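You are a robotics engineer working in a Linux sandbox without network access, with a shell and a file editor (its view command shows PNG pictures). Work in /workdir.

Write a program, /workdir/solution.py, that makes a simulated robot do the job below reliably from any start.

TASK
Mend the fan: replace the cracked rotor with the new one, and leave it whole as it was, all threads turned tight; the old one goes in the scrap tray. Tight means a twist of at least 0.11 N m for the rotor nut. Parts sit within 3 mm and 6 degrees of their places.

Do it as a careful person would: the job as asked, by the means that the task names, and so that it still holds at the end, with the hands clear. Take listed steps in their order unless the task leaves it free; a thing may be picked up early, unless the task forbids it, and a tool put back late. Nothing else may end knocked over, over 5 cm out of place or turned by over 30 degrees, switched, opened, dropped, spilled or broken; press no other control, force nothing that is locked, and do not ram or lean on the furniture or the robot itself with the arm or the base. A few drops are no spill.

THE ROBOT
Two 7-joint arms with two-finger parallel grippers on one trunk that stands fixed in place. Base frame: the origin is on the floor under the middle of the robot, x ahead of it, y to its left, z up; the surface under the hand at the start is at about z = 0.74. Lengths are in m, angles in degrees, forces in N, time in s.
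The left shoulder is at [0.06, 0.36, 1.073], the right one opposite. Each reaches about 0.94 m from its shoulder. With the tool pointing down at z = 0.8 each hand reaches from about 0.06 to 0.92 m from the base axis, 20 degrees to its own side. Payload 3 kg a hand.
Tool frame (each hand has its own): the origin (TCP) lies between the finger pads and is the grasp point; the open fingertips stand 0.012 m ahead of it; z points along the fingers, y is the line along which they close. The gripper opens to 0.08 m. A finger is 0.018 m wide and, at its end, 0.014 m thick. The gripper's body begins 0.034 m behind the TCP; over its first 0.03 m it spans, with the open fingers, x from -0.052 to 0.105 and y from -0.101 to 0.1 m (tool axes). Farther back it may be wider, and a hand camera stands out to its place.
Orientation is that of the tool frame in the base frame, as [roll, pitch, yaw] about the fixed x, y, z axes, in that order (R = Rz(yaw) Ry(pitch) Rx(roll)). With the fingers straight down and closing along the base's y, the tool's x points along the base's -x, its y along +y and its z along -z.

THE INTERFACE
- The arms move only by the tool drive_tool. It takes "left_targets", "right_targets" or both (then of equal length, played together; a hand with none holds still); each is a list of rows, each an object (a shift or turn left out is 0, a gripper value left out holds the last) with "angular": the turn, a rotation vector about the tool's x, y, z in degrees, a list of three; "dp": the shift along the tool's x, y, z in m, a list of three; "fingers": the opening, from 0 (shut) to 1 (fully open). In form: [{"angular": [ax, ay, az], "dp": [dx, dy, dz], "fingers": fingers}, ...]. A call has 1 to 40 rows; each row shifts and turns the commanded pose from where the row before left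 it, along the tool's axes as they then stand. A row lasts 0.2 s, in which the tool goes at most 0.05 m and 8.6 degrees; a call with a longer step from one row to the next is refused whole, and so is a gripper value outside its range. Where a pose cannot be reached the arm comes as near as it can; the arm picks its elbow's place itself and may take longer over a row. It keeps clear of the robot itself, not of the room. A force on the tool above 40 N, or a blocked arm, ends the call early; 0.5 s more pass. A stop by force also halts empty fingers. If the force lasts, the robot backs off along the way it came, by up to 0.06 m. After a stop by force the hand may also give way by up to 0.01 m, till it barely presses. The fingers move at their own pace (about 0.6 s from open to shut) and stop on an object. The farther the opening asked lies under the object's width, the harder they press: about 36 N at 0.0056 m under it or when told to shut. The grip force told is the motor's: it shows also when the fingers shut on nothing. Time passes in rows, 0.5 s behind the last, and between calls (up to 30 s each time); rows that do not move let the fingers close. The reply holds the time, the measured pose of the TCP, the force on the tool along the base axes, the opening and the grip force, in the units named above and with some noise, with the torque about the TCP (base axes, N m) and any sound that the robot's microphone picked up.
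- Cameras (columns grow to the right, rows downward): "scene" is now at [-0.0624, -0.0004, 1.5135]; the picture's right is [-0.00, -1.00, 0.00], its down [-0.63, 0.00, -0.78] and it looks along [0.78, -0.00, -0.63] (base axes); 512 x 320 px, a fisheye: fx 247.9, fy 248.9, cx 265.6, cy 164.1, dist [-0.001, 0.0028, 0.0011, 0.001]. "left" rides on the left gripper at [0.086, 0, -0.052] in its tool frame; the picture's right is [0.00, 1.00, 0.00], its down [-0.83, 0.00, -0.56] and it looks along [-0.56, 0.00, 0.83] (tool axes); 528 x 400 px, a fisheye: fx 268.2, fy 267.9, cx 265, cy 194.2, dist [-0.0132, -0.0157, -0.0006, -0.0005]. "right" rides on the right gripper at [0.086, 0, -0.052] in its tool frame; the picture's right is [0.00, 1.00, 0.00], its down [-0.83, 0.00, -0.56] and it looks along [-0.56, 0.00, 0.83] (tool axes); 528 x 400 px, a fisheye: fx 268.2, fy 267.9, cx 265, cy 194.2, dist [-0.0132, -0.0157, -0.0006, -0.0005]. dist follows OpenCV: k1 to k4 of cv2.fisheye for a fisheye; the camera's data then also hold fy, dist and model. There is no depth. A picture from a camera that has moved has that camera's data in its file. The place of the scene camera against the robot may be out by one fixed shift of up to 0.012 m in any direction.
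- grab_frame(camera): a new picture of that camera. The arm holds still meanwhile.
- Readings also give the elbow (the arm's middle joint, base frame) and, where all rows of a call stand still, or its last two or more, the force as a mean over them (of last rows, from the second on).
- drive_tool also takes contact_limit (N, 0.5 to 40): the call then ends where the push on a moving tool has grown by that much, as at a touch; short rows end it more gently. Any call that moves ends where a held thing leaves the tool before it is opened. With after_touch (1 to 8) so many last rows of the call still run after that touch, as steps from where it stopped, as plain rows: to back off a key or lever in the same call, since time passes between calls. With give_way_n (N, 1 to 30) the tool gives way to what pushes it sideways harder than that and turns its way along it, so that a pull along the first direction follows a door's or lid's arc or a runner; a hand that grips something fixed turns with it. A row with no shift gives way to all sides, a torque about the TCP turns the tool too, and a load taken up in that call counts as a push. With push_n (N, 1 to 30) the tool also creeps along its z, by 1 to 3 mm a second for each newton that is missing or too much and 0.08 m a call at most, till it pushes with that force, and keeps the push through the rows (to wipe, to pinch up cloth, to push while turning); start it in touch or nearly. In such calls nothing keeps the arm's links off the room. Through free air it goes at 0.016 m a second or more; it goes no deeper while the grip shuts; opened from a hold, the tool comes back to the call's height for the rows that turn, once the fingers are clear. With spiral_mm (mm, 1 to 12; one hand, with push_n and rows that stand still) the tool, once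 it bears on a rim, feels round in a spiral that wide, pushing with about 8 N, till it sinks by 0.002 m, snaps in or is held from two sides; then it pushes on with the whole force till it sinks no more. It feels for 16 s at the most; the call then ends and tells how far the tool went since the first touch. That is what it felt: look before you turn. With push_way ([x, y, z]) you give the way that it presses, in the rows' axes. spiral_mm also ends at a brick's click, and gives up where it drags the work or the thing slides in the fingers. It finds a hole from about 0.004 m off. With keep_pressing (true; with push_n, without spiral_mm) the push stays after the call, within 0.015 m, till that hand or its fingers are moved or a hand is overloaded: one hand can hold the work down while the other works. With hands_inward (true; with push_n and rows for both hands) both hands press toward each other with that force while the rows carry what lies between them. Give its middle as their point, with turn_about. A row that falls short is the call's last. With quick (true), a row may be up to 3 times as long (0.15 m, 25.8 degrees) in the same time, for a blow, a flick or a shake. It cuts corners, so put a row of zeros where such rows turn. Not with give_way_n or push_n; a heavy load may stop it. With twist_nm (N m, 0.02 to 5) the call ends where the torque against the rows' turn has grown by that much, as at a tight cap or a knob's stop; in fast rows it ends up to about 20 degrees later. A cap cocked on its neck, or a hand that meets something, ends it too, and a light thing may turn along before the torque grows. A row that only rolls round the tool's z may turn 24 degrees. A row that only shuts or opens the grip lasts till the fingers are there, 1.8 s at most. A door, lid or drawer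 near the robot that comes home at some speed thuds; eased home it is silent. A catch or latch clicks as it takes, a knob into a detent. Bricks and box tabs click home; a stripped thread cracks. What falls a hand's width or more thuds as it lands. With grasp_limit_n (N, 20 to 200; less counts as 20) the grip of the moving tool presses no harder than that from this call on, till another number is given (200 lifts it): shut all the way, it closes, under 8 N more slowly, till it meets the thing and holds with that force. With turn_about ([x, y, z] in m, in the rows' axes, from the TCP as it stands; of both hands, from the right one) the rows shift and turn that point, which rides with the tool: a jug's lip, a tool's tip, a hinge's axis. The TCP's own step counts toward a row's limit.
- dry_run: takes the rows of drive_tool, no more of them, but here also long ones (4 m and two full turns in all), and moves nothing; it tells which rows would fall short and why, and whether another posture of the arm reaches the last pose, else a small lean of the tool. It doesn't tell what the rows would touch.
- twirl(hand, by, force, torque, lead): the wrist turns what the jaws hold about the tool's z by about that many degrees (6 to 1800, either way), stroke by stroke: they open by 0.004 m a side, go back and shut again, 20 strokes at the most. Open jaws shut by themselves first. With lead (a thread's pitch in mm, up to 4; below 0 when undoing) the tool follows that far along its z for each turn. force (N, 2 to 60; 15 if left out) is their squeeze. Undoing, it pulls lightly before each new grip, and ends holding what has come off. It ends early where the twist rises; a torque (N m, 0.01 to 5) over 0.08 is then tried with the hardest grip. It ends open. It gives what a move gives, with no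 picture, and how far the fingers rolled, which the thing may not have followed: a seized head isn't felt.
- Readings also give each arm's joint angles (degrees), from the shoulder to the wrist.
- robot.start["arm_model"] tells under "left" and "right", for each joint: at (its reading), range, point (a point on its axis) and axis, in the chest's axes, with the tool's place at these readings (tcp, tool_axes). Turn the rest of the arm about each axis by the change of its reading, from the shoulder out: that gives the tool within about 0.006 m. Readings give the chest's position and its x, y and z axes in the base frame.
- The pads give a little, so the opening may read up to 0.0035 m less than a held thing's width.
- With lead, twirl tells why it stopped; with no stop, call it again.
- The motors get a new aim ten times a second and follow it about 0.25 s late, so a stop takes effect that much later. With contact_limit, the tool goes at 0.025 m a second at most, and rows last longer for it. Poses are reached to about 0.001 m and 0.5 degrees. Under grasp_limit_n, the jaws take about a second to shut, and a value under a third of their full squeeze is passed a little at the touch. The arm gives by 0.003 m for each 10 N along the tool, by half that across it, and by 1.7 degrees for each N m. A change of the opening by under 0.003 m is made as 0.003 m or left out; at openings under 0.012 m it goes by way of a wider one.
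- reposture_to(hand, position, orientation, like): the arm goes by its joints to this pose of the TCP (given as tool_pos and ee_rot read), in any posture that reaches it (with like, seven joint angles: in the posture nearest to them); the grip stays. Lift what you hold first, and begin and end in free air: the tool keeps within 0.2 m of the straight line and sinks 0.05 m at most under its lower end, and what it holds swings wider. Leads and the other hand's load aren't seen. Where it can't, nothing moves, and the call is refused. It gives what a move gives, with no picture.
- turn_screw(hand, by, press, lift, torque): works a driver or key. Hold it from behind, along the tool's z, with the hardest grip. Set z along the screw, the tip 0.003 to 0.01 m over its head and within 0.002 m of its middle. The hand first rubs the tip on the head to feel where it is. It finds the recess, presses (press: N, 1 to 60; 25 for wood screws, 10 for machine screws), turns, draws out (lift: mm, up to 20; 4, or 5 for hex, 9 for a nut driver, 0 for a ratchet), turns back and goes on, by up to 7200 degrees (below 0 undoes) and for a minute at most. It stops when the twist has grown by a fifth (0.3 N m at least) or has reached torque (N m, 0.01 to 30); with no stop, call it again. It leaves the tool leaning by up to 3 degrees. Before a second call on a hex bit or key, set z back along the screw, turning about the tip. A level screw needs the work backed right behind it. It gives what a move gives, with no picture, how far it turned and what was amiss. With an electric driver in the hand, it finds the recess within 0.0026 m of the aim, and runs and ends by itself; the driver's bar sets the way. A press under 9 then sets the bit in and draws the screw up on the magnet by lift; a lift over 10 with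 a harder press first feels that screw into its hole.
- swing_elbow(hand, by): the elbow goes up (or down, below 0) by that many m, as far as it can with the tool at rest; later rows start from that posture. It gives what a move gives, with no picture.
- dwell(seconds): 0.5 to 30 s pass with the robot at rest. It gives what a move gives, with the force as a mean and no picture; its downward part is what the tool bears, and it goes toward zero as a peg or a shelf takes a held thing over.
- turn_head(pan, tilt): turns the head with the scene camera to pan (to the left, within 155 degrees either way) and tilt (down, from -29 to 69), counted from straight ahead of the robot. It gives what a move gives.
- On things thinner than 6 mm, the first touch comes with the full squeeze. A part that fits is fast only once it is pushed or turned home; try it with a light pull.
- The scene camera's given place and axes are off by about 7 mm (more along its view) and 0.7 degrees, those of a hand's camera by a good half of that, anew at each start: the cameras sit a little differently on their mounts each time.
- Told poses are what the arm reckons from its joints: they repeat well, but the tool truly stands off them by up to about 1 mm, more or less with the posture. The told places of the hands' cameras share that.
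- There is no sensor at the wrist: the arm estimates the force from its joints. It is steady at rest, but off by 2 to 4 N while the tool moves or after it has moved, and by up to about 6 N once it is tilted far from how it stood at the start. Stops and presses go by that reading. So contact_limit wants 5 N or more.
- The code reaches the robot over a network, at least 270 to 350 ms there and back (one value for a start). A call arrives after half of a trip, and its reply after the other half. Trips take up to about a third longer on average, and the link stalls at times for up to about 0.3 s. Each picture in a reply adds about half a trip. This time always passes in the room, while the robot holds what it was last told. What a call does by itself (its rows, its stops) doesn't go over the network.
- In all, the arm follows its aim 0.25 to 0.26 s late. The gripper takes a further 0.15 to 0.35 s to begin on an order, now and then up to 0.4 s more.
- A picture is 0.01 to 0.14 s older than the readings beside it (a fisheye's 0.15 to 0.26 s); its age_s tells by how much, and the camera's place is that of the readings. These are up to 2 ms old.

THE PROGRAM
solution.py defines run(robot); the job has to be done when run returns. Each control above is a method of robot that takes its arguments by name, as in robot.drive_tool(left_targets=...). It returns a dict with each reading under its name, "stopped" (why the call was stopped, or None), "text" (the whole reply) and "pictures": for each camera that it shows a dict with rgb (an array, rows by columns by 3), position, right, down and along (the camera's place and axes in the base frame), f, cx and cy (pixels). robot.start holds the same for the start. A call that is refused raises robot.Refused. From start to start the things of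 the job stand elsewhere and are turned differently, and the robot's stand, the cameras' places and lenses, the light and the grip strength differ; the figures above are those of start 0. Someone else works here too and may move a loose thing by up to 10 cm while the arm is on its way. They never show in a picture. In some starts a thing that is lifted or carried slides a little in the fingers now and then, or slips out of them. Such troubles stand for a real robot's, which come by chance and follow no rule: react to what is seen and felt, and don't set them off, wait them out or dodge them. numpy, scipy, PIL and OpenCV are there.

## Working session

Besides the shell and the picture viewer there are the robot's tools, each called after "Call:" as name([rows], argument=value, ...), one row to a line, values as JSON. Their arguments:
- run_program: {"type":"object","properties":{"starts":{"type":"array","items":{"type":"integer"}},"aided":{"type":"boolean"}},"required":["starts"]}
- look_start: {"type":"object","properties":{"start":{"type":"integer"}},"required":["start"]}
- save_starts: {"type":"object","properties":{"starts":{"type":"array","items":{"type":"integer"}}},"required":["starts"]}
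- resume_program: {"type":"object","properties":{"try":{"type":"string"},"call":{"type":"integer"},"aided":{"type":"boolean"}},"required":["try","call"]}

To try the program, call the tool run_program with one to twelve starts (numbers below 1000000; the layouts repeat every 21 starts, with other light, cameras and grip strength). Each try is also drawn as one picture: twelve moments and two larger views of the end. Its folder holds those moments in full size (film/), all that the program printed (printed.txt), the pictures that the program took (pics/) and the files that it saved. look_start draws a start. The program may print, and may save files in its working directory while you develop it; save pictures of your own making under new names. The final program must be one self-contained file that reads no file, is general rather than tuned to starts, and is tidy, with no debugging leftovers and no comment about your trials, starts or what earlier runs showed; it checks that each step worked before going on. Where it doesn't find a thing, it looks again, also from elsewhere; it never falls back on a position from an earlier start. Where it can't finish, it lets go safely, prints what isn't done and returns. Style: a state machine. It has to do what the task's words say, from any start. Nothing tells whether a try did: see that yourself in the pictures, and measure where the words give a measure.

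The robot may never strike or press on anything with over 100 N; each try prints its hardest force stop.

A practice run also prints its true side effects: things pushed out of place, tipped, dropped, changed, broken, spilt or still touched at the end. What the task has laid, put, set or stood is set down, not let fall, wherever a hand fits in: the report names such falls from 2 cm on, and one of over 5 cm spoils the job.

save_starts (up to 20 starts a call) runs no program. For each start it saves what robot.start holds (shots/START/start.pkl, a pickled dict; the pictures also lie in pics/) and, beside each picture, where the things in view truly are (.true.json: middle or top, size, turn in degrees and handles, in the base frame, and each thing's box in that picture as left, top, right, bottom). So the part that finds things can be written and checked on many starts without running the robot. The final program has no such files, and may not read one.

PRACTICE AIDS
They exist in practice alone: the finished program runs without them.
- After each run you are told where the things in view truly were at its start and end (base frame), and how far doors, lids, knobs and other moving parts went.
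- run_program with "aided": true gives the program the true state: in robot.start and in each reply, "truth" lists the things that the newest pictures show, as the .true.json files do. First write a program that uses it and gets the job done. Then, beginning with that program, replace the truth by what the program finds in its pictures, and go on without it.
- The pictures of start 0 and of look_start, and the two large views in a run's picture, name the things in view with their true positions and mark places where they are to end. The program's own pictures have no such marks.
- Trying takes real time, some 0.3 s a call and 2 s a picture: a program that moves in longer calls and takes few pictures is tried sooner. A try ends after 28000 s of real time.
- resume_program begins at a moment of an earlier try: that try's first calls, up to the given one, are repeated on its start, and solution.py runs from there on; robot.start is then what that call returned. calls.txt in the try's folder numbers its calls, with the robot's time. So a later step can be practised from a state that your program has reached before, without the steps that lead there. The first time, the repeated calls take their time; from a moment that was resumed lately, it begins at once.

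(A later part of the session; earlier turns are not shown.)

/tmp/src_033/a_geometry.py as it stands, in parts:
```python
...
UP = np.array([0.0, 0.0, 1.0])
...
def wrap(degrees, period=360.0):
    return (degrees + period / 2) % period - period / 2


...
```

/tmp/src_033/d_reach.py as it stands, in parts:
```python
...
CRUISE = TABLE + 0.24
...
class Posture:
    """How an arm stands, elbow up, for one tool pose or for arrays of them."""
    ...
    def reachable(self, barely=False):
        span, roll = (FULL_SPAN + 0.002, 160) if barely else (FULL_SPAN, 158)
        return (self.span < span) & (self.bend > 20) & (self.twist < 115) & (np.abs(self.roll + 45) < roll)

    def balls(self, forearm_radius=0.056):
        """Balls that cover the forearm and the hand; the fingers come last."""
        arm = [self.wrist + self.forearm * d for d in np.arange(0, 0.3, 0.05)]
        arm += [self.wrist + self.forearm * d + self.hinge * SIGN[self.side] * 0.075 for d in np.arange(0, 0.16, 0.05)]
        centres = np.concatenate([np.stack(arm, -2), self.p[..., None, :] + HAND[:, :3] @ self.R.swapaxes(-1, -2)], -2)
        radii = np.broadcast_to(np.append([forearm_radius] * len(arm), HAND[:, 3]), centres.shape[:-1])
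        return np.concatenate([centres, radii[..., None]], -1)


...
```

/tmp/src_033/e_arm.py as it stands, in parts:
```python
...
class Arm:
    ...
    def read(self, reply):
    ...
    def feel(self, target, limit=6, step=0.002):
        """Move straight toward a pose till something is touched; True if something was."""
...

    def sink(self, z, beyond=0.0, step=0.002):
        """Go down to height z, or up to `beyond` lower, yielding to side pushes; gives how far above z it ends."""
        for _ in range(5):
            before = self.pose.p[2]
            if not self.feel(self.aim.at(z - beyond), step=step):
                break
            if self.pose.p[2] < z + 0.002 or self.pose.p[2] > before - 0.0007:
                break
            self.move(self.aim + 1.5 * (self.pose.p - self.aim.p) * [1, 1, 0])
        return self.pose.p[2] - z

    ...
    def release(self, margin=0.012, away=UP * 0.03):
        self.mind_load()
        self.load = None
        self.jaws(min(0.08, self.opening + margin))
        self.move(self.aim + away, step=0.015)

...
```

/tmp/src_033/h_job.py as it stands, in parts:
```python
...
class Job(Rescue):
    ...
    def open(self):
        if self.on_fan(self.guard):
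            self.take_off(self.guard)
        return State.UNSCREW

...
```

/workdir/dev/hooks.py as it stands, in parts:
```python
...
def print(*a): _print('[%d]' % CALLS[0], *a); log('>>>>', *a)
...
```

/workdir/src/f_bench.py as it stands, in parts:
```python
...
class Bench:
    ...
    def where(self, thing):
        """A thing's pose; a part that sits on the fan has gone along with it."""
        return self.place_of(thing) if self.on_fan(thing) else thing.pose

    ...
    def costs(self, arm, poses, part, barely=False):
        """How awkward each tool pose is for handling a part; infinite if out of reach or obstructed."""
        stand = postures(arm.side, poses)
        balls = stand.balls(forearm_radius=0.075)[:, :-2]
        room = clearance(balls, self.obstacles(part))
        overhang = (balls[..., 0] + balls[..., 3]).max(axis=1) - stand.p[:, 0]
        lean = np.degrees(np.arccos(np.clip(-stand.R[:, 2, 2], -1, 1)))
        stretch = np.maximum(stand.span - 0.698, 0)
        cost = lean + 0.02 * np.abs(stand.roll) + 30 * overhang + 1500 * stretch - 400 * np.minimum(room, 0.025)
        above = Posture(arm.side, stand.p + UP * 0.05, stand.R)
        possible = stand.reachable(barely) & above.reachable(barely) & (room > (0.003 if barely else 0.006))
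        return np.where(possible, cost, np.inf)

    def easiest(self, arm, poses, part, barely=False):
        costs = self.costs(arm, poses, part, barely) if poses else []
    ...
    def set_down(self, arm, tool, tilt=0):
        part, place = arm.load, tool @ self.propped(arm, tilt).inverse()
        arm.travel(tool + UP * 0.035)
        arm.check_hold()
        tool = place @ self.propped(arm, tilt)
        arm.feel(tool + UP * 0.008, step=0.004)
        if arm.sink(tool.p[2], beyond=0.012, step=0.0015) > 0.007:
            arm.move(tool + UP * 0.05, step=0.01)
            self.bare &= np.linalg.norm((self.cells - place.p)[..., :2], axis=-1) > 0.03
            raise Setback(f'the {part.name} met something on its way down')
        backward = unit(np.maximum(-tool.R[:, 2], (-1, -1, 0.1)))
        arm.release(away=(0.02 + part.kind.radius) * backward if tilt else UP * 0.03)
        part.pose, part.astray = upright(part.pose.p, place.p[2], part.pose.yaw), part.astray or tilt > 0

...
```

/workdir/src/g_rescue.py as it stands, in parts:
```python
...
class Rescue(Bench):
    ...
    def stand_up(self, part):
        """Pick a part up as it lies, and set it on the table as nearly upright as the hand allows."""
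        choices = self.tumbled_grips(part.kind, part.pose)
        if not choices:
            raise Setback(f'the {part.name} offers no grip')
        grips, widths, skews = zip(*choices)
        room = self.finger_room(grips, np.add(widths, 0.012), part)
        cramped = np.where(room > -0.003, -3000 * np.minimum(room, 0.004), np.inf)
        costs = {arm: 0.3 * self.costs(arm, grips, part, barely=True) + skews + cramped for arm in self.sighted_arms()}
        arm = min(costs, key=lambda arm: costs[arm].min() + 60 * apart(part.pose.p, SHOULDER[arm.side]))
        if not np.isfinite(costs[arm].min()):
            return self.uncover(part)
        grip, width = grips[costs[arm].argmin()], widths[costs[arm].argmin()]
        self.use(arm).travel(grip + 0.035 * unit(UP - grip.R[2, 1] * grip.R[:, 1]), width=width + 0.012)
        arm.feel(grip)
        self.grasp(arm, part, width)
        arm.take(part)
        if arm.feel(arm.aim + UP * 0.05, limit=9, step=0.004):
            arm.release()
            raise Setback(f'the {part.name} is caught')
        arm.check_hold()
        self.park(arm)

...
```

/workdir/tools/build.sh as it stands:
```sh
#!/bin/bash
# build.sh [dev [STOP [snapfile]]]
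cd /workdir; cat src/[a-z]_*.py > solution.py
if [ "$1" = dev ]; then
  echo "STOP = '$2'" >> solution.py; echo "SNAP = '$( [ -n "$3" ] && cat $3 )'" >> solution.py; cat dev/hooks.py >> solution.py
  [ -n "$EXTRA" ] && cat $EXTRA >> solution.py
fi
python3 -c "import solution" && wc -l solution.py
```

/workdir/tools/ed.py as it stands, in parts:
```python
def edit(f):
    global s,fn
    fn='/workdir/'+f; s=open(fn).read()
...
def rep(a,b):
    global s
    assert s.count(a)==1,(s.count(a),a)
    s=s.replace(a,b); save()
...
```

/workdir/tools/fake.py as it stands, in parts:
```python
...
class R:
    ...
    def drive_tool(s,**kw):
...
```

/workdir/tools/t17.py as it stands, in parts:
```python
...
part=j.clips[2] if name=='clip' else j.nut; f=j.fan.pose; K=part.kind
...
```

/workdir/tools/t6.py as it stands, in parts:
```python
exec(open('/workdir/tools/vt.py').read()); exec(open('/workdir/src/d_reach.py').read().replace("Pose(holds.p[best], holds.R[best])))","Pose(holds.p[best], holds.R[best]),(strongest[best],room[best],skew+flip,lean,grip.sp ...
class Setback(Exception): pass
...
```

```bash
cd /workdir && cat > /tmp/e.py <<'E'
exec(open('/workdir/tools/ed.py').read())
edit('src/f_bench.py')
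rep('''        arm.release(away=(0.02 + part.kind.radius) * backward if tilt else UP * 0.03)
''','''        arm.release(away=(0.02 + part.kind.radius) * backward if tilt and not part.kind.small else UP * 0.03)
''')
rep('''        above = Posture(arm.side, stand.p + UP * 0.05, stand.R)
        possible = stand.reachable(barely) & above.reachable(barely) & (room > (0.003 if barely else 0.006))
        return np.where(possible, cost, np.inf)
''','''        above = Posture(arm.side, stand.p + UP * 0.05, stand.R)
        overhead = Posture(arm.side, stand.p * [1, 1, 0] + UP * (CRUISE + 0.05), stand.R)
        reached = stand.reachable(barely) & above.reachable(barely) & overhead.rolls_from(stand)
        return np.where(reached & (room > (0.003 if barely else 0.006)), cost, np.inf)
''')
edit('src/d_reach.py')
rep('''    def balls(self, forearm_radius=0.056):
''','''    def rolls_from(self, other):
        """Whether the wrist gets here from another posture, the short way round, within its range."""
        return np.abs(other.roll + wrap(self.roll - other.roll) + 45) < 163

    def balls(self, forearm_radius=0.056):
''')
E
python3 /tmp/e.py && tools/build.sh && export OMP_NUM_THREADS=1 OPENBLAS_NUM_THREADS=1 && 
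(timeout 550 python3 tools/t17.py 15 clip 5 50 > /tmp/a0.txt & timeout 550 python3 tools/t17.py 13 clip 2 25 > /tmp/a1.txt & timeout 550 python3 tools/t17.py 2 nut 3 50 > /tmp/a2.txt & wait); wc -l /tmp/a[012].txt; cat /tmp/a[012].txt | sed 's/@\[[^]]*\]//g' | grep -B1 unreach | grep -v '^--' | cut -c1-190 | head -40; grep -h BAD /tmp/a[012].txt | sed 's/@\[[^]]*\]//g'
cat > solution.py <<'E'
def run(robot):
    print(robot.start['text'][:900])
    robot.grab_frame(camera='left')
    print(robot.drive_tool(left_targets=[{'fingers':0}])['text'][:700])
    robot.grab_frame(camera='left')
E
```

```text
1689 solution.py
   52 /tmp/a0.txt
   25 /tmp/a1.txt
   53 /tmp/a2.txt
  130 total
OK  15 clip [-0.16  0.01] r 0.56 b   36 t  90 r90 l20 cpu 4
   unreachable left (4.1, array([0.73, 0.28, 1.01]), 0.497, 11.87, 17.441, 98.323) ['park', 'sd', 'set_down', 'travel', 'move']
OK  15 clip [-0.11 -0.15] r 0.66 b -158 t  90 l20 cpu 1
   unreachable left (4.5, array([0.71, 0.29, 1.01]), 0.471, 10.998, 3.782, 90.518) ['park', 'sd', 'set_down', 'travel', 'move']
OK  2 nut [-0.15  0.03] r 0.55 b  108 t 180 l110 l30 cpu 6
   unreachable left (2.0, array([0.61, 0.3 , 1.03]), 0.389, 16.024, 12.549, 77.176) ['park', 'sd', 'set_down', 'travel', 'move']
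OK  2 nut [0.14 0.57] r 0.85 b   74 t  90 l90 l30 cpu 2
   unreachable left (19.9, array([0.84, 0.68, 1.02]), 0.681, 43.436, 34.62, -224.873) ['<module>', 'stand_up', 'travel', 'move']
   unreachable left (0.6, array([0.85, 0.68, 1.02]), 0.683, 40.857, 41.476, 115.631) ['park', 'sd', 'set_down', 'travel', 'move']
BAD 15 clip [0.13 0.46] r 0.88 b    5 t  90 the clip is out of reach cpu 0
BAD 15 clip [0.16 0.48] r 0.92 b  -38 t  90 the clip is out of reach cpu 0
BAD 15 clip [0.16 0.5 ] r 0.93 b -173 t 180 the clip is out of reach cpu 0
BAD 15 clip [0.18 0.27] r 0.88 b  -93 t  90 the clip is out of reach cpu 0
BAD 15 clip [0.2  0.39] r 0.93 b  111 t 180 the clip is out of reach cpu 0
BAD 15 clip [0.15 0.47] r 0.90 b -129 t  90 the clip is out of reach cpu 0
BAD 15 clip [ 0.08 -0.15] r 0.84 b -165 t 180 fan aside cpu 1
BAD 15 clip [ 0.14 -0.13] r 0.89 b   20 t  90 the clip is out of reach cpu 5
BAD 15 clip [0.2  0.41] r 0.93 b  163 t  90 the clip is out of reach cpu 0
BAD 13 clip [ 0.13 -0.08] r 0.85 b   36 t 180 fan aside cpu 2
BAD 13 clip [0.19 0.36] r 0.92 b  -39 t  90 the clip is out of reach cpu 0
BAD 13 clip [0.11 0.09] r 0.81 b  152 t  90 fan aside cpu 6
BAD 13 clip [0.16 0.48] r 0.94 b  -41 t  90 the clip is out of reach cpu 0
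BAD 13 clip [0.19 0.29] r 0.91 b   95 t 180 the clip is out of reach cpu 0
BAD 13 clip [ 0.13 -0.07] r 0.85 b -159 t  90 fan aside cpu 2
BAD 13 clip [0.17 0.57] r 0.98 b -158 t  90 the clip is out of reach cpu 0
BAD 2 nut [0.18 0.48] r 0.86 b   87 t  90 the nut is out of reach cpu 0
```

Call:
resume_program(try="036_start147", call=391)

```text
start 147: the program ran to its end; ended at 1289 s after 3 calls; force stops 0; side effects: none; picture: runs/037_start147/film.png
truly, at the start (base frame, m): new rotor middle [0.751, -0.03, 0.754], turned 89.0 degrees; front fan guard middle [0.699, 0.15, 0.901], turned -90.0 degrees; rotor nut middle [0.71, 0.15, 0.891], turned -90.0 degrees; guard clip middle [0.611, 0.15, 0.89], turned -90.0 degrees; guard clip middle [0.76, 0.064, 0.89], turned -90.0 degrees; guard clip middle [0.76, 0.236, 0.89], turned -90.0 degrees; cracked rotor middle [0.71, 0.143, 0.866], turned -90.0 degrees; scrap tray top [0.805, -0.25, 0.744], turned -90.0 degrees; little desk fan middle [0.699, 0.15, 0.816], turned -90.0 degrees
truly, at the end (base frame, m): new rotor middle [0.585, -0.063, 0.754], turned 45.0 degrees; front fan guard middle [0.698, 0.15, 0.901], turned -89.0 degrees; rotor nut middle [0.71, 0.151, 0.891], turned -89.0 degrees; guard clip middle [0.611, 0.149, 0.89], turned -89.0 degrees; cracked rotor middle [0.71, 0.143, 0.866], turned -89.0 degrees; scrap tray top [0.805, -0.25, 0.744], turned -90.0 degrees
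clock: 1286.2
left_tool_pos: [0.8892, 0.6483, 0.7923]
left_ee_rot: [-179.9, -52.2, -6.4]
left_force: [1.3, -2.4, -0.2]
left_mean force: [1.05, -2.34, -0.29]
left_moment: [0.09, 0.18, 0.37]
left_opening: 0.0273
left_grasp_force: 0.0
left_joint angles: [-48.8, 96.4, 62.7, 49.3, -52.9, 14.5, -207.4]
left_elbow: [0.3191, 0.545, 1.0]
right_tool_pos: [0.5001, -0.4201, 1.0394]
right_ee_rot: [180.0, 0.0, -179.9]
right_force: [-1.8, -0.1, -0.5]
right_mean force: [-1.73, -0.05, -0.48]
right_moment: [0.02, -0.28, -0.05]
right_opening: 0.0
right_grasp_force: 23.3
right_joint angles: [-1.7, -15.7, -5.9, 140.7, -1.9, 54.9, -6.3]
right_elbow: [0.0529, -0.3679, 1.3991]
left joints allow a turn about the tool's z of: [0.0, -360.0]
chest position: [-0.0001, -0.0001, 1.073]
chest axes: [[1.0, 0.0, 0.0], [0.0, 1.0, 0.0], [0.0, 0.0, 1.0]]
head pan, tilt: [-18.1, 35.0]
clock: 1288.2
left_tool_pos: [0.8892, 0.6483, 0.7924]
left_ee_rot: [-179.9, -52.2, -6.4]
left_force: [1.2, -2.3, -0.2]
left_mean force: [1.08, -2.41, -0.18]
left_moment: [0.09, 0.17, 0.37]
left_opening: 0.0
left_grasp_force: 23.2
left_joint angles: [-48.8, 96.4, 62.7, 49.3, -52.9, 14.5, -207.4]
left_elbow: [0.3191, 0.545, 1.0]
right_tool_pos: [0.5001, -0.4201, 1.0394]
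right_ee_rot: [180.0, 0.0, -179.9]
right_force: [-1.6, -0.1, -0.5]
right_mean force: [-1.68, -0.08, -0.51]
right_moment: [0.03, -0.26, -0.06]
right_opening: 0.0
right_grasp_force: 23.5
right_joint angles: [-1.7, -15.7, -5.9, 140.7, -1.9, 54.9, -6.3]
right_elbow: [0.0529, -0.3679, 1.3991]
left joints allow a turn about the tool'
```

```bash
cd /workdir && cat > solution.py <<'E'
import numpy as np
from scipy.spatial.transform import Rotation
def run(robot):
    print(robot.start['stopped'], '|', robot.start['text'][800:])
    R = Rotation.from_euler('xyz', robot.start['left_ee_rot'], degrees=True).as_matrix()
    r = robot.drive_tool(left_targets=[{'dp': (R.T @ [0, 0, -0.002]).tolist()}] * 16, contact_limit=6)
    print(r['stopped'], r['left_tool_pos'], r['left_force'], r['left_joint angles'], r['text'][800:])
    r = robot.drive_tool(left_targets=[{'fingers': 0}]); print(r['left_opening'])
E
```

```text
(no output)
```

Call:
resume_program(try="036_start147", call=391)

```text
start 147: the program ran to its end; ended at 1290 s after 2 calls; force stops 0; side effects: none; picture: runs/038_start147/film.png
truly, at the start (base frame, m): new rotor middle [0.751, -0.03, 0.754], turned 89.0 degrees; front fan guard middle [0.699, 0.15, 0.901], turned -90.0 degrees; rotor nut middle [0.71, 0.15, 0.891], turned -90.0 degrees; guard clip middle [0.611, 0.15, 0.89], turned -90.0 degrees; guard clip middle [0.76, 0.064, 0.89], turned -90.0 degrees; guard clip middle [0.76, 0.236, 0.89], turned -90.0 degrees; cracked rotor middle [0.71, 0.143, 0.866], turned -90.0 degrees; scrap tray top [0.805, -0.25, 0.744], turned -90.0 degrees; little desk fan middle [0.699, 0.15, 0.816], turned -90.0 degrees
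truly, at the end (base frame, m): new rotor middle [0.585, -0.063, 0.754], turned 45.0 degrees; front fan guard middle [0.698, 0.15, 0.901], turned -89.0 degrees; rotor nut middle [0.71, 0.151, 0.891], turned -89.0 degrees; guard clip middle [0.611, 0.149, 0.89], turned -89.0 degrees; guard clip middle [0.892, 0.65, 0.748], turned 84.0 degrees; cracked rotor middle [0.71, 0.143, 0.866], turned -89.0 degrees; scrap tray top [0.805, -0.25, 0.744], turned -90.0 degrees
None | , 1.0, 0.0], [0.0, 0.0, 1.0]]
head pan, tilt: [-18.1, 35.0]
None [0.8882, 0.648, 0.7776] [1.2, -2.8, -0.3] [-47.8, 98.3, 63.4, 47.2, -52.2, 14.4, -209.5] st position: [-0.0001, -0.0001, 1.073]
chest axes: [[1.0, 0.0, 0.0], [0.0, 1.0, 0.0], [0.0, 0.0, 1.0]]
head pan, tilt: [-18.1, 35.0]
0.0
```

```bash
cd /workdir && cat > /tmp/e.py <<'E'
exec(open('/workdir/tools/ed.py').read())
edit('src/e_arm.py')
rep('''    def sink(self, z, beyond=0.0, step=0.002):
''','''    def stretch_to(self, target):
        """Feel toward a pose, and go on if the arm has fallen short of it without touching anything."""
        for _ in range(4):
            if self.feel(target) or np.linalg.norm(self.pose.p - target.p) < 0.0035:
                break
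            self.aim = self.pose

    def sink(self, z, beyond=0.0, step=0.002):
''')
edit('src/g_rescue.py')
rep('''        arm.feel(grip)
''','''        arm.stretch_to(grip)
''')
E
python3 /tmp/e.py && cat dev/hooks.py && ls shots | tr '\n' ' ' && python3 tools/mkdrop.py 0:clip:out:0.3:0.9 13:clip:out:0.25:0.9 15:clip:out:0.35:0.9 4:clip:out:0.18:0.9 22:clip:out:0.4:0.9 3:clip:in:0.25:0.9 27:nut:out:0.2:0.9 25:nut:in:0.13:0.9 5:guard:out:0.1:0.9 34:guard:out:0.22:0.9 11:guard:in:0.16:0.9 36:guard:in:0.25:0.9 && EXTRA=dev/drop.py tools/build.sh dev
```

```text
# ======== dev hooks
import pickle, base64, traceback, zlib
np.set_printoptions(suppress=True, precision=4, linewidth=250)
LOG = []
CALLS = [0]
def log(*a): LOG.append(' '.join(str(x) for x in a))
class Spy:
    def __init__(s, r): s.r = r; s.start = r.start; s.Refused = r.Refused; s.clock = 0
    def __getattr__(s, n):
        def f(**kw):
            rep = getattr(s.r, n)(**kw); CALLS[0] += 1
            side = kw.get('hand') or kw.get('camera') or ('left' if 'left_targets' in kw else 'right')
            if side == 'scene': side = 'left'
            st = [fr.name for fr in traceback.extract_stack()[:-1] if fr.name not in ('play', 'run', 'w', '<listcomp>', '<module>')][-3:]
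            extra = [l for l in rep['text'].split('\n') if l and not l.startswith(('left_', 'right_', 'chest', 'head', 'clock', 'left joints', 'right joints', 'stops so far'))]
            if side + '_tool_pos' not in rep: log(CALLS[0], n, side, '' if n == 'grab_frame' else rep['text'][:300])
            else: log(CALLS[0], rep['clock'], side[0].upper(), '.'.join(st), *[str(rep[side + k]).replace(' ', '') for k in ('_tool_pos', '_ee_rot', '_force')], 'Mz', rep[side + '_moment'][2], 'o', rep[side + '_opening'], 'g', rep[side + '_grasp_force'],
                ' | '.join('TOUCH' if 'as much as was asked' in e else e[:200] for e in extra if n != 'grab_frame' or 'heard' in e))
            if n == 'grab_frame' and rep.get('truth'):
                log('      T', '; '.join('%s %s %s %s' % (t['name'][-9:], str(t['centre']).replace(' ', ''), t['yaw'], t['tilt']) for t in rep['truth'] if 'centre' in t and 'leaf' not in t['name']))
            return rep
        return f
def sh(p): return '%s yaw %.1f tilt %.1f' % (p.p, p.yaw, p.tilt)
def hook(cls, name, after=None, before=None):
    g = getattr(cls, name)
    def w(s, *a, **k):
        b = before(s, *a, **k) if before else None
        r = g(s, *a, **k)
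        if after: after(s, r, b, *a, **k)
        return r
    setattr(cls, name, w)
_fit = fit
LAST = [0]
def fit(*a, **k):
    r = _fit(*a, **k); LAST[0] = max(LAST[0], r[1]); return r
def q():
    v = LAST[0]; LAST[0] = 0; return 'q %.2f' % v
hook(Bench, 'spot', lambda s, r, b, v, t, *a, **k: log('      spot', t.name, r, sh(t.pose) if t.pose else '', q()))
hook(Bench, 'follow_fan', lambda s, r, b, *a, **k: log('      fan', r, sh(s.fan.pose), q()))
hook(Arm, 'check_hold', lambda arm, r, b, *a: log('      hold', arm.load.name, (arm.hold.p * 1000).round(1), 'd', ((arm.hold.p - b.p) * 1000).round(1), Rotation.from_matrix(arm.hold.R @ b.R.T).as_rotvec(degrees=True).round(1), sh(arm.load.pose), q()), lambda arm, *a: arm.hold)
hook(Arm, 'calibrate', lambda s, r, b, t: log('      mount', s.side, (s.mount.p * 1000).round(2).tolist(), Rotation.from_matrix(s.mount.R).as_rotvec(degrees=True).round(2).tolist(), sh(t.pose), q()))
hook(Rescue, 'search', lambda s, r, b, t: log('      search', t.name, sh(t.pose), t.pose.R[:, 2], q()))
hook(Job, 'centre_on_nut', lambda s, r, b, *a, **k: log('      nut', r, sh(s.nut.pose), q()))
KINDS = {k: v for k, v in globals().items() if isinstance(v, Kind)}
def enc(o, s):
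    if isinstance(o, Pose): return ('P', o.p, o.R, [k for k in REST if REST[k] is o])
    if isinstance(o, Kind): return ('K', [k for k in KINDS if KINDS[k] is o][0])
    if isinstance(o, Thing): return ('T', s.things.index(o))
    return ('V', o)
def dec(e, s):
    return (REST[e[3][0]] if e[3] else Pose(e[1], e[2])) if e[0] == 'P' else KINDS[e[1]] if e[0] == 'K' else s.things[e[1]] if e[0] == 'T' else e[1]
def snap(s, name):
    d = [{k: enc(v, s) for k, v in vars(o).items() if k not in ('robot', 'text', 'seat') or (k == 'seat' and o in (s.new, s.old))} for o in s.things + [s.left, s.right]]
    open('snap_%03d_%s.txt' % (CALLS[0], name), 'w').write(base64.b64encode(zlib.compress(pickle.dumps((CALLS[0], name, d, s.bare)))).decode())
    log('==== STATE', name); open('log.txt', 'w').write('\n'.join(LOG) + '\n')
    if name == STOP: raise KeyboardInterrupt
for st in list(State)[:-1]:
    hook(Job, st.name.lower(), before=lambda s, n=st.name: snap(s, n))
_print = print
def print(*a): _print('[%d]' % CALLS[0], *a); log('>>>>', *a)
def run(robot):
    spy = Spy(robot)
    try:
        job = Job(spy); state = State.SURVEY
        if SNAP:
            CALLS[0], name, d, job.bare = pickle.loads(zlib.decompress(base64.b64decode(SNAP))); state = State[name]
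            for o, e in zip(job.things + [job.left, job.right], d):
                for k, v in e.items(): setattr(o, k, dec(v, job))
            job.clips.sort(key=lambda clip: -apart(job.place_of(clip).p, SHOULDER['left'])); job.fan_home.pose = job.fan.pose
        job.run(state)
    except KeyboardInterrupt: pass
    except Exception: print(traceback.format_exc()[-900:])
    open('log.txt', 'w').write('\n'.join(LOG) + '\n')
0 1 10 11 12 13 14 15 16 17 18 19 2 20 21 22 23 24 25 26 27 28 29 3 30 31 32 33 34 35 36 37 38 39 4 5 6 7 8 9 1792 solution.py
```

Call:
run_program(starts=[0,13,15,4,22,3,27,25,5,34,11,36], aided=true)

```text
start 0: the program ran to its end; ended at 1162 s after 363 calls; force stops 0; side effects: none; picture: runs/039_start0/film.png
truly, at the start (base frame, m): new rotor middle [0.751, -0.03, 0.754], turned 89.0 degrees; front fan guard middle [0.699, 0.15, 0.901], turned -90.0 degrees; rotor nut middle [0.71, 0.15, 0.891], turned -90.0 degrees; guard clip middle [0.611, 0.15, 0.89], turned -90.0 degrees; guard clip middle [0.76, 0.064, 0.89], turned -90.0 degrees; guard clip middle [0.76, 0.236, 0.89], turned -90.0 degrees; cracked rotor middle [0.71, 0.143, 0.866], turned -90.0 degrees; scrap tray top [0.805, -0.25, 0.744], turned -90.0 degrees; scrap tray middle [0.805, -0.25, 0.752], turned -90.0 degrees; little desk fan middle [0.699, 0.15, 0.816], turned -90.0 degrees
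truly, at the end (base frame, m): new rotor middle [0.717, 0.154, 0.866], turned 28.0 degrees; front fan guard middle [0.699, 0.151, 0.901], turned -92.0 degrees; rotor nut middle [0.71, 0.151, 0.891], turned 164.0 degrees; guard clip middle [0.611, 0.155, 0.89], turned -86.0 degrees; guard clip middle [0.755, 0.063, 0.89], turned -95.0 degrees; guard clip middle [0.763, 0.234, 0.89], turned 29.0 degrees; cracked rotor middle [0.804, -0.258, 0.758], turned -104.0 degrees; scrap tray top [0.805, -0.25, 0.744], turned -90.0 degrees; little desk fan middle [0.699, 0.151, 0.816], turned -93.0 degrees
[59] DROP ('clip', 'out', 0.3, 0.9)
[63] While trying to pull the clips off: the clip slipped out of the fingers.
[363] The fan is mended and the cracked rotor is in the tray.

start 13: the program ran to its end; ended at 1124 s after 371 calls; force stops 0; side effects: none; picture: runs/039_start13/film.png
truly, at the start (base frame, m): new rotor middle [0.745, 0.056, 0.754], turned -79.0 degrees; front fan guard middle [0.749, 0.25, 0.901], turned -90.0 degrees; rotor nut middle [0.76, 0.25, 0.891], turned -90.0 degrees; guard clip middle [0.661, 0.25, 0.89], turned -90.0 degrees; guard clip middle [0.81, 0.164, 0.89], turned -90.0 degrees; guard clip middle [0.81, 0.336, 0.89], turned -90.0 degrees; cracked rotor middle [0.76, 0.243, 0.866], turned -90.0 degrees; scrap tray top [0.855, -0.15, 0.744], turned -90.0 degrees
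truly, at the end (base frame, m): new rotor middle [0.76, 0.243, 0.866], turned -91.0 degrees; front fan guard middle [0.749, 0.251, 0.901], turned -90.0 degrees; rotor nut middle [0.76, 0.25, 0.891], turned 158.0 degrees; guard clip middle [0.661, 0.252, 0.89], turned -86.0 degrees; guard clip middle [0.808, 0.164, 0.89], turned -95.0 degrees; guard clip middle [0.811, 0.335, 0.89], turned -111.0 degrees; cracked rotor middle [0.856, -0.158, 0.758], turned -75.0 degrees; scrap tray top [0.855, -0.15, 0.744], turned -90.0 degrees; little desk fan middle [0.75, 0.25, 0.816], turned -91.0 degrees
[45] DROP ('clip', 'out', 0.25, 0.9)
[49] While trying to pull the clips off: the clip slipped out of the fingers.
[371] The fan is mended and the cracked rotor is in the tray.

start 15: the program ran to its end; ended at 1144 s after 364 calls; force stops 0; side effects: none; picture: runs/039_start15/film.png
truly, at the start (base frame, m): new rotor middle [0.716, -0.016, 0.754], turned 98.0 degrees; front fan guard middle [0.749, 0.2, 0.901], turned -90.0 degrees; rotor nut middle [0.76, 0.2, 0.891], turned -90.0 degrees; guard clip middle [0.661, 0.2, 0.89], turned -90.0 degrees; guard clip middle [0.81, 0.114, 0.89], turned -90.0 degrees; guard clip middle [0.81, 0.286, 0.89], turned -90.0 degrees; cracked rotor middle [0.76, 0.193, 0.866], turned -90.0 degrees; scrap tray top [0.855, -0.2, 0.744], turned -90.0 degrees; little desk fan middle [0.749, 0.2, 0.816], turned -90.0 degrees
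truly, at the end (base frame, m): new rotor middle [0.753, 0.201, 0.866], turned 149.0 degrees; front fan guard middle [0.749, 0.198, 0.901], turned -91.0 degrees; rotor nut middle [0.759, 0.198, 0.891], turned -44.0 degrees; guard clip middle [0.66, 0.2, 0.89], turned -70.0 degrees; guard clip middle [0.807, 0.112, 0.89], turned -88.0 degrees; guard clip middle [0.81, 0.283, 0.89], turned 71.0 degrees; cracked rotor middle [0.856, -0.192, 0.758], turned 90.0 degrees; scrap tray top [0.855, -0.2, 0.744], turned -90.0 degrees; little desk fan middle [0.749, 0.198, 0.816], turned -91.0 degrees
[42] DROP ('clip', 'out', 0.35, 0.9)
[46] While trying to pull the clips off: the clip slipped out of the fingers.
[364] The fan is mended and the cracked rotor is in the tray.

start 4: the program ran to its end; ended at 1233 s after 394 calls; force stops 0; side effects: none; picture: runs/039_start4/film.png
truly, at the start (base frame, m): new rotor middle [0.896, 0.136, 0.754], turned 177.0 degrees; front fan guard middle [0.699, 0.25, 0.901], turned -90.0 degrees; rotor nut middle [0.71, 0.25, 0.891], turned -90.0 degrees; guard clip middle [0.611, 0.25, 0.89], turned -90.0 degrees; guard clip middle [0.76, 0.164, 0.89], turned -90.0 degrees; guard clip middle [0.76, 0.336, 0.89], turned -90.0 degrees; cracked rotor middle [0.71, 0.243, 0.866], turned -90.0 degrees; scrap tray top [0.805, -0.15, 0.744], turned -90.0 degrees; little desk fan middle [0.699, 0.25, 0.816], turned -90.0 degrees
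truly, at the end (base frame, m): new rotor middle [0.703, 0.253, 0.866], turned 152.0 degrees; front fan guard middle [0.698, 0.249, 0.901], turned -89.0 degrees; rotor nut middle [0.709, 0.25, 0.891], turned -173.0 degrees; guard clip middle [0.611, 0.247, 0.89], turned -84.0 degrees; guard clip middle [0.761, 0.165, 0.89], turned -135.0 degrees; guard clip middle [0.757, 0.337, 0.89], turned 71.0 degrees; cracked rotor middle [0.805, -0.158, 0.758], turned -90.0 degrees; scrap tray top [0.805, -0.15, 0.744], turned -90.0 degrees; little desk fan middle [0.699, 0.25, 0.816], turned -89.0 degrees
[83] DROP ('clip', 'out', 0.18, 0.9)
[87] While trying to pull the clips off: the clip slipped out of the fingers.
[394] The fan is mended and the cracked rotor is in the tray.

start 22: the program ran to its end; ended at 1506 s after 464 calls; force stops 0; side effects: none; picture: runs/039_start22/film.png
truly, at the start (base frame, m): new rotor middle [0.775, -0.111, 0.754], turned 13.0 degrees; front fan guard middle [0.749, 0.1, 0.901], turned -90.0 degrees; rotor nut middle [0.76, 0.1, 0.891], turned -90.0 degrees; guard clip middle [0.661, 0.1, 0.89], turned -90.0 degrees; guard clip middle [0.81, 0.014, 0.89], turned -90.0 degrees; guard clip middle [0.81, 0.186, 0.89], turned -90.0 degrees; cracked rotor middle [0.76, 0.093, 0.866], turned -90.0 degrees; scrap tray top [0.855, -0.3, 0.744], turned -90.0 degrees; little desk fan middle [0.749, 0.1, 0.816], turned -90.0 degrees
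truly, at the end (base frame, m): new rotor middle [0.766, 0.105, 0.866], turned 29.0 degrees; front fan guard middle [0.748, 0.102, 0.901], turned -92.0 degrees; rotor nut middle [0.76, 0.101, 0.891], turned -35.0 degrees; guard clip middle [0.661, 0.103, 0.89], turned 109.0 degrees; guard clip middle [0.807, 0.014, 0.89], turned -45.0 degrees; guard clip middle [0.811, 0.185, 0.89], turned -79.0 degrees; cracked rotor middle [0.851, -0.306, 0.758], turned -120.0 degrees; scrap tray top [0.855, -0.3, 0.744], turned -90.0 degrees
[57] DROP ('clip', 'out', 0.4, 0.9)
[61] While trying to pull the clips off: the clip slipped out of the fingers.
[464] The fan is mended and the cracked rotor is in the tray.

start 3: the program ran to its end; ended at 1168 s after 375 calls; force stops 0; side effects: none; picture: runs/039_start3/film.png
truly, at the start (base frame, m): new rotor middle [0.755, -0.103, 0.754], turned 121.0 degrees; front fan guard middle [0.699, 0.1, 0.901], turned -90.0 degrees; rotor nut middle [0.71, 0.1, 0.891], turned -90.0 degrees; guard clip middle [0.611, 0.1, 0.89], turned -90.0 degrees; guard clip middle [0.76, 0.014, 0.89], turned -90.0 degrees; guard clip middle [0.76, 0.186, 0.89], turned -90.0 degrees; cracked rotor middle [0.71, 0.093, 0.866], turned -90.0 degrees; scrap tray top [0.805, -0.3, 0.744], turned -90.0 degrees; little desk fan middle [0.699, 0.1, 0.816], turned -90.0 degrees
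truly, at the end (base frame, m): new rotor middle [0.702, 0.102, 0.866], turned 146.0 degrees; front fan guard middle [0.696, 0.099, 0.901], turned -94.0 degrees; rotor nut middle [0.708, 0.099, 0.891], turned 165.0 degrees; guard clip middle [0.609, 0.106, 0.89], turned -86.0 degrees; guard clip middle [0.751, 0.01, 0.89], turned -82.0 degrees; guard clip middle [0.763, 0.181, 0.89], turned 40.0 degrees; cracked rotor middle [0.803, -0.308, 0.758], turned -105.0 degrees; scrap tray top [0.805, -0.3, 0.744], turned -90.0 degrees; scrap tray middle [0.805, -0.3, 0.752], turned -90.0 degrees
[262] DROP ('clip', 'in', 0.25, 0.9)
[266] While trying to press the clips home: the clip slipped out of the fingers.
[375] The fan is mended and the cracked rotor is in the tray.

start 27: the program ran to its end; ended at 1141 s after 350 calls; force stops 0; side effects: none; picture: runs/039_start27/film.png
truly, at the start (base frame, m): new rotor middle [0.695, -0.092, 0.754], turned 88.0 degrees; front fan guard middle [0.749, 0.1, 0.901], turned -90.0 degrees; rotor nut middle [0.76, 0.1, 0.891], turned -90.0 degrees; guard clip middle [0.661, 0.1, 0.89], turned -90.0 degrees; guard clip middle [0.81, 0.014, 0.89], turned -90.0 degrees; guard clip middle [0.81, 0.186, 0.89], turned -90.0 degrees; cracked rotor middle [0.76, 0.093, 0.866], turned -90.0 degrees; scrap tray top [0.855, -0.3, 0.744], turned -90.0 degrees; little desk fan middle [0.749, 0.1, 0.816], turned -90.0 degrees; scrap tray middle [0.855, -0.3, 0.752], turned -90.0 degrees
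truly, at the end (base frame, m): new rotor middle [0.768, 0.105, 0.866], turned 31.0 degrees; front fan guard middle [0.75, 0.101, 0.901], turned -90.0 degrees; rotor nut middle [0.762, 0.102, 0.891], turned -19.0 degrees; guard clip middle [0.663, 0.101, 0.89], turned -68.0 degrees; guard clip middle [0.811, 0.016, 0.89], turned 97.0 degrees; guard clip middle [0.811, 0.188, 0.89], turned 99.0 degrees; cracked rotor middle [0.853, -0.307, 0.758], turned -120.0 degrees; scrap tray top [0.855, -0.3, 0.744], turned -90.0 degrees
[350] The fan is mended and the cracked rotor is in the tray.

start 25: the program ran to its end; ended at 1404 s after 506 calls; force stops 0; side effects: none; picture: runs/039_start25/film.png
truly, at the start (base frame, m): new rotor middle [0.896, 0.136, 0.754], turned 177.0 degrees; front fan guard middle [0.699, 0.25, 0.901], turned -90.0 degrees; rotor nut middle [0.71, 0.25, 0.891], turned -90.0 degrees; guard clip middle [0.611, 0.25, 0.89], turned -90.0 degrees; guard clip middle [0.76, 0.164, 0.89], turned -90.0 degrees; guard clip middle [0.76, 0.336, 0.89], turned -90.0 degrees; cracked rotor middle [0.71, 0.243, 0.866], turned -90.0 degrees; scrap tray top [0.805, -0.15, 0.744], turned -90.0 degrees; scrap tray middle [0.805, -0.15, 0.752], turned -90.0 degrees; little desk fan middle [0.699, 0.25, 0.816], turned -90.0 degrees
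truly, at the end (base frame, m): new rotor middle [0.703, 0.256, 0.866], turned 147.0 degrees; front fan guard middle [0.698, 0.252, 0.901], turned -93.0 degrees; rotor nut middle [0.709, 0.252, 0.891], turned 115.0 degrees; guard clip middle [0.61, 0.257, 0.89], turned -86.0 degrees; guard clip middle [0.754, 0.164, 0.89], turned -75.0 degrees; guard clip middle [0.762, 0.335, 0.89], turned -108.0 degrees; cracked rotor middle [0.806, -0.158, 0.758], turned -90.0 degrees; scrap tray top [0.805, -0.15, 0.744], turned -90.0 degrees; little desk fan middle [0.698, 0.253, 0.816], turned -93.0 degrees
[225] DROP ('nut', 'in', 0.13, 0.9)
[229] While trying to turn the nut on tight: the nut slipped out of the fingers.
[282] While trying to turn the nut on tight: loose parts had to come off, to move the fan away from the nut.
[506] The fan is mended and the cracked rotor is in the tray.

start 5: the program ran to its end; ended at 1264 s after 392 calls; force stops 0; side effects: none; picture: runs/039_start5/film.png
truly, at the start (base frame, m): new rotor middle [0.697, 0.005, 0.754], turned -99.0 degrees; front fan guard middle [0.699, 0.2, 0.901], turned -90.0 degrees; rotor nut middle [0.71, 0.2, 0.891], turned -90.0 degrees; guard clip middle [0.611, 0.2, 0.89], turned -90.0 degrees; guard clip middle [0.76, 0.114, 0.89], turned -90.0 degrees; guard clip middle [0.76, 0.286, 0.89], turned -90.0 degrees; cracked rotor middle [0.71, 0.193, 0.866], turned -90.0 degrees; scrap tray top [0.805, -0.2, 0.744], turned -90.0 degrees; little desk fan middle [0.699, 0.2, 0.816], turned -90.0 degrees; scrap tray middle [0.805, -0.2, 0.752], turned -90.0 degrees
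truly, at the end (base frame, m): new rotor middle [0.71, 0.194, 0.866], turned -89.0 degrees; front fan guard middle [0.716, 0.191, 0.901], turned 30.0 degrees; rotor nut middle [0.709, 0.2, 0.891], turned -22.0 degrees; guard clip middle [0.61, 0.2, 0.89], turned -68.0 degrees; guard clip middle [0.759, 0.115, 0.89], turned -109.0 degrees; guard clip middle [0.758, 0.286, 0.89], turned 44.0 degrees; cracked rotor middle [0.8, -0.204, 0.758], turned -165.0 degrees; scrap tray top [0.805, -0.2, 0.744], turned -90.0 degrees; little desk fan middle [0.699, 0.2, 0.816], turned -90.0 degrees
[101] DROP ('guard', 'out', 0.1, 0.9)
[105] While trying to lift the guard off: the guard slipped out of the fingers.
[212] While trying to put the new rotor on: the new rotor is no longer where it was.
[392] The fan is mended and the cracked rotor is in the tray.

start 34: the program ran to its end; ended at 2203 s after 738 calls; force stops 0; side effects: fn clip1 on the floor; picture: runs/039_start34/film.png
truly, at the start (base frame, m): new rotor middle [0.745, 0.056, 0.754], turned -79.0 degrees; front fan guard middle [0.749, 0.25, 0.901], turned -90.0 degrees; rotor nut middle [0.76, 0.25, 0.891], turned -90.0 degrees; guard clip middle [0.661, 0.25, 0.89], turned -90.0 degrees; guard clip middle [0.81, 0.164, 0.89], turned -90.0 degrees; guard clip middle [0.81, 0.336, 0.89], turned -90.0 degrees; cracked rotor middle [0.76, 0.243, 0.866], turned -90.0 degrees; scrap tray top [0.855, -0.15, 0.744], turned -90.0 degrees; scrap tray middle [0.855, -0.15, 0.752], turned -90.0 degrees; little desk fan middle [0.749, 0.25, 0.816], turned -90.0 degrees
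truly, at the end (base frame, m): new rotor middle [0.745, 0.056, 0.754], turned -79.0 degrees; front fan guard middle [0.749, 0.249, 0.901], turned -91.0 degrees; rotor nut middle [0.76, 0.249, 0.891], turned -91.0 degrees; guard clip middle [0.661, 0.251, 0.89], turned -91.0 degrees; guard clip middle [0.304, 0.366, 0.009], turned 152.0 degrees; guard clip middle [0.81, 0.334, 0.89], turned -91.0 degrees; cracked rotor middle [0.759, 0.243, 0.866], turned -91.0 degrees; little desk fan middle [0.749, 0.249, 0.816], turned -91.0 degrees
[49] While trying to pull the clips off: the clip slipped out of the fingers.
[140] While trying to pull the clips off: the clip is lost.
[232] While trying to pull the clips off: the right arm stopped: stopped in row 9 (right hand): the arm was blocked (forearm on something outside); the commanded pose is now the measured one.
[333] While trying to pull the clips off: the clip is lost.
[434] While trying to pull the clips off: the clip is lost.
[535] While trying to pull the clips off: the clip is lost.
[636] While trying to pull the clips off: the clip is lost.
[737] While trying to pull the clips off: the clip is lost.
[738] Not done: pull the clips off; lift the guard off; take the nut off; take the cracked rotor off; put the new rotor on; turn the nut on tight; put the guard back; press the clips home; lay the cracked rotor in the scrap tray.

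start 11: the program ran to its end; ended at 1710 s after 536 calls; force stops 0; side effects: none; picture: runs/039_start11/film.png
truly, at the start (base frame, m): new rotor middle [0.804, -0.042, 0.754], turned 179.0 degrees; front fan guard middle [0.749, 0.15, 0.901], turned -90.0 degrees; rotor nut middle [0.76, 0.15, 0.891], turned -90.0 degrees; guard clip middle [0.661, 0.15, 0.89], turned -90.0 degrees; guard clip middle [0.81, 0.064, 0.89], turned -90.0 degrees; guard clip middle [0.81, 0.236, 0.89], turned -90.0 degrees; cracked rotor middle [0.76, 0.143, 0.866], turned -90.0 degrees; scrap tray top [0.855, -0.25, 0.744], turned -90.0 degrees; little desk fan middle [0.749, 0.15, 0.816], turned -90.0 degrees
truly, at the end (base frame, m): new rotor middle [0.753, 0.153, 0.866], turned 149.0 degrees; front fan guard middle [0.748, 0.15, 0.901], turned -91.0 degrees; rotor nut middle [0.759, 0.15, 0.891], turned -39.0 degrees; guard clip middle [0.807, 0.063, 0.89], turned -103.0 degrees; guard clip middle [1.056, 0.557, 0.748], turned -178.0 degrees; guard clip middle [0.81, 0.235, 0.89], turned 42.0 degrees; cracked rotor middle [0.85, -0.252, 0.758], turned -165.0 degrees; scrap tray top [0.855, -0.25, 0.744], turned -90.0 degrees
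[246] DROP ('guard', 'in', 0.16, 0.9)
[250] While trying to put the guard back: the guard slipped out of the fingers.
[318] While trying to press the clips home: the clip slipped out of the fingers.
[509] While trying to press the clips home: the clip is out of reach.
[513] While trying to press the clips home: the clip is out of reach.
[519] While trying to press the clips home: the clip is out of reach.
[523] While trying to press the clips home: the clip is out of reach.
[527] While trying to press the clips home: the clip is out of reach.
[531] While trying to press the clips home: the clip is out of reach.
[535] While trying to press the clips home: the clip is out of reach.
[536] Not done: press the clips home; lay the cracked rotor in the scrap tray.

start 36: the program ran to its end; ended at 2976 s after 880 calls; force stops 0; side effects: fn clip0 on the floor; picture: runs/039_start36/film.png
truly, at the start (base frame, m): new rotor middle [0.716, -0.016, 0.754], turned 98.0 degrees; front fan guard middle [0.749, 0.2, 0.901], turned -90.0 degrees; rotor nut middle [0.76, 0.2, 0.891], turned -90.0 degrees; guard clip middle [0.661, 0.2, 0.89], turned -90.0 degrees; guard clip middle [0.81, 0.114, 0.89], turned -90.0 degrees; guard clip middle [0.81, 0.286, 0.89], turned -90.0 degrees; cracked rotor middle [0.76, 0.193, 0.866], turned -90.0 degrees; scrap tray top [0.855, -0.2, 0.744], turned -90.0 degrees; little desk fan middle [0.749, 0.2, 0.816], turned -90.0 degrees; scrap tray middle [0.855, -0.2, 0.752], turned -90.0 degrees
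truly, at the end (base frame, m): new rotor middle [0.716, -0.016, 0.754], turned 98.0 degrees; front fan guard middle [0.748, 0.2, 0.901], turned -89.0 degrees; rotor nut middle [0.761, 0.201, 0.891], turned -89.0 degrees; guard clip middle [0.745, 0.651, 0.749], turned -14.0 degrees; guard clip middle [0.762, 0.59, 0.749], turned 45.0 degrees; cracked rotor middle [0.76, 0.194, 0.866], turned -89.0 degrees; scrap tray top [0.855, -0.2, 0.744], turned -90.0 degrees; little desk fan middle [0.75, 0.2, 0.816], turned -89.0 degrees
[89] While trying to pull the clips off: the clip slipped out of the fingers.
[201] While trying to pull the clips off: the clip is lost.
[314] While trying to pull the clips off: the clip is lost.
[427] While trying to pull the clips off: the clip is lost.
[540] While trying to pull the clips off: the clip is lost.
[653] While trying to pull the clips off: the clip is lost.
[766] While trying to pull the clips off: the clip is lost.
[879] While trying to pull the clips off: the clip is lost.
[880] Not done: pull the clips off; lift the guard off; take the nut off; take the cracked rotor off; put the new rotor on; turn the nut on tight; put the guard back; press the clips home; lay the cracked rotor in the scrap tray.
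```

```bash
cd /workdir && tools/build.sh && cat tools/lg.sh; for a in "039/34 46 53" "039/36 86 93" "039/11 312 322" "039/34 226 233"; do echo "== $a"; bash tools/lg.sh $a | cut -c1-330; done
```

```text
1696 solution.py
#!/bin/bash
# lg.sh run/start from to [width]
f=/workdir/runs/${1/\//_start}/log.txt
awk -v a=$2 -v b=$3 '/^[0-9]+ /{n=$1} n>=a && n<=b' $f | grep -v -e '^      T' -e grab_frame | cut -c1-${4:-200}
== 039/34 46 53
46 111.3 R pull_off.move.move [0.708,0.2364,0.9367] [-136.7,62.0,-139.8] [-1.9,1.0,0.0] Mz -0.2 o 0.0 g 29.6 
47 117.3 R pull_off.move.move [0.5005,-0.4192,1.0397] [179.9,0.1,-179.9] [-1.8,0.3,-0.6] Mz -0.06 o 0.0 g 29.7 
48 121.2 L travel.move.move [0.7393,0.6502,0.9708] [180.0,-4.9,-164.8] [-1.5,1.5,-0.9] Mz 0.03 o 0.0 g 26.7 heard: thud, thud | stopped in row 16 (left hand): the held thing left the tool; the command
49 122.9 R move.move.halted [0.5007,-0.4193,1.0396] [179.9,0.1,-179.9] [-2.1,-0.9,0.3] Mz -0.03 o 0.0 g 29.2 heard: thud, thud
>>>> While trying to pull the clips off: the clip slipped out of the fingers.
50 127.3 L travel.move.move [0.7336,0.253,1.0013] [179.9,0.1,171.1] [-0.8,0.9,-2.2] Mz 0.0 o 0.08 g 0.0 
      spot fan True [0.7593 0.2484 0.74  ] yaw -1.2 tilt 0.0 q 0.90
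52 132.6 L travel.move.move [0.7425,0.6249,1.02] [-179.9,-0.1,-81.8] [-0.5,-0.5,-1.4] Mz 0.1 o 0.08 g 0.1 
== 039/36 86 93
86 233.0 R pull_off.move.move [0.7072,0.1455,0.9372] [-108.5,48.6,-5.1] [-0.7,2.3,-1.1] Mz -0.2 o 0.0 g 23.5 
87 239.0 R pull_off.move.move [0.5003,-0.4231,1.0409] [179.9,0.3,-179.5] [-0.5,0.3,0.2] Mz -0.11 o 0.0 g 23.7 
88 241.6 L travel.move.move [0.7369,0.4153,0.9848] [-179.6,13.5,-176.2] [0.7,-2.3,0.5] Mz 0.11 o 0.0 g 25.2 heard: thud, thud, thud | stopped in row 8 (left hand): the held thing left the tool; the co
89 243.2 R move.move.halted [0.5009,-0.4228,1.0407] [179.9,0.2,-179.4] [1.6,-0.3,0.0] Mz -0.02 o 0.0 g 23.9 heard: thud, thud, thud
>>>> While trying to pull the clips off: the clip slipped out of the fingers.
90 246.0 L travel.move.move [0.7344,0.206,0.9995] [179.8,-0.3,167.0] [1.7,0.8,-0.6] Mz 0.07 o 0.0796 g 0.1 
      spot fan True [0.7584 0.2004 0.74  ] yaw 0.2 tilt 0.0 q 0.89
92 250.8 L travel.move.move [0.7324,0.3902,1.0199] [179.8,0.0,-100.5] [2.3,-1.6,-0.2] Mz -0.06 o 0.0796 g 0.0 
== 039/11 312 322
312 1063.6 L pick.settle.feel [0.7625,0.5843,0.7802] [180.0,5.9,-164.5] [-1.3,1.9,0.8] Mz -0.05 o 0.0372 g 0.0 
313 1065.5 L pick.sink.feel [0.7626,0.5847,0.7604] [180.0,5.9,-164.5] [-0.7,0.2,-0.1] Mz -0.08 o 0.0372 g 0.1 
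314 1067.1 L pick.grasp.jaws [0.7625,0.5846,0.7603] [180.0,5.9,-164.5] [-0.5,0.5,-0.8] Mz -0.04 o 0.0146 g 42.0 
      hold clip [ 2.8 -0.2 20.2] d [ 0.6 -0.2 -0. ] [-0.  -0.   0.2] [0.7619 0.5842 0.7399] yaw 75.4 tilt 0.0 q 0.84
316 1069.3 L pick.move.move [0.7619,0.5844,0.7802] [180.0,5.9,-164.5] [-1.8,0.3,-1.7] Mz -0.01 o 0.0146 g 41.7 
317 1071.4 L travel.move.move [0.7659,0.537,0.9805] [179.9,5.8,-170.1] [-1.2,1.9,-1.0] Mz -0.01 o 0.0 g 30.5 heard: thud | stopped in row 7 (left hand): the held thing left the tool; the commanded pos
318 1073.1 R move.move.halted [0.5017,-0.4206,1.0382] [179.8,0.0,-179.7] [-0.2,-1.1,0.5] Mz 0.07 o 0.0489 g 0.0 
>>>> While trying to press the clips home: the clip slipped out of the fingers.
319 1076.8 L travel.move.move [0.7351,0.1561,0.9992] [179.7,0.1,163.3] [-0.9,2.2,-0.8] Mz -0.05 o 0.08 g 0.1 
      spot fan True [0.7598 0.1491 0.74  ] yaw -1.3 tilt 0.0 q 0.91
321 1082.0 L travel.move.move [0.7646,0.5116,1.0197] [179.8,0.2,-91.0] [0.4,1.3,-1.1] Mz -0.15 o 0.08 g 0.0 
== 039/34 226 233
227 669.0 R travel.move.move [0.6359,-0.2789,1.0676] [-179.9,0.2,-161.3] [-1.4,1.8,0.0] Mz 0.06 o 0.08 g 0.0 
229 673.5 R travel.move.move [0.6654,-0.2953,1.0074] [180.0,-0.1,-76.3] [-1.1,0.7,0.4] Mz 0.06 o 0.08 g 0.0 
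231 676.6 R travel.move.move [0.6763,-0.279,1.0249] [179.9,-0.2,-25.8] [-3.2,-0.2,-0.1] Mz 0.02 o 0.08 g 0.1 the right forearm leant on something, up to 12 N | stopped in row 9 (right hand): the arm w
232 678.3 R move.move.halted [0.6762,-0.279,1.0249] [179.9,-0.2,-25.8] [-2.9,-0.2,0.2] Mz 0.01 o 0.08 g 0.2 the right forearm leant on something, up to 7 N
>>>> While trying to pull the clips off: the right arm stopped: stopped in row 9 (right hand): the arm was blocked (forearm on something outside); the commanded pose is now the measured one.
233 683.5 R travel.move.move [0.4997,-0.4198,1.041] [179.9,-0.1,179.7] [-0.4,0.3,-2.1] Mz -0.03 o 0.08 g 0.0 the right forearm leant on something, up to 7 N
```

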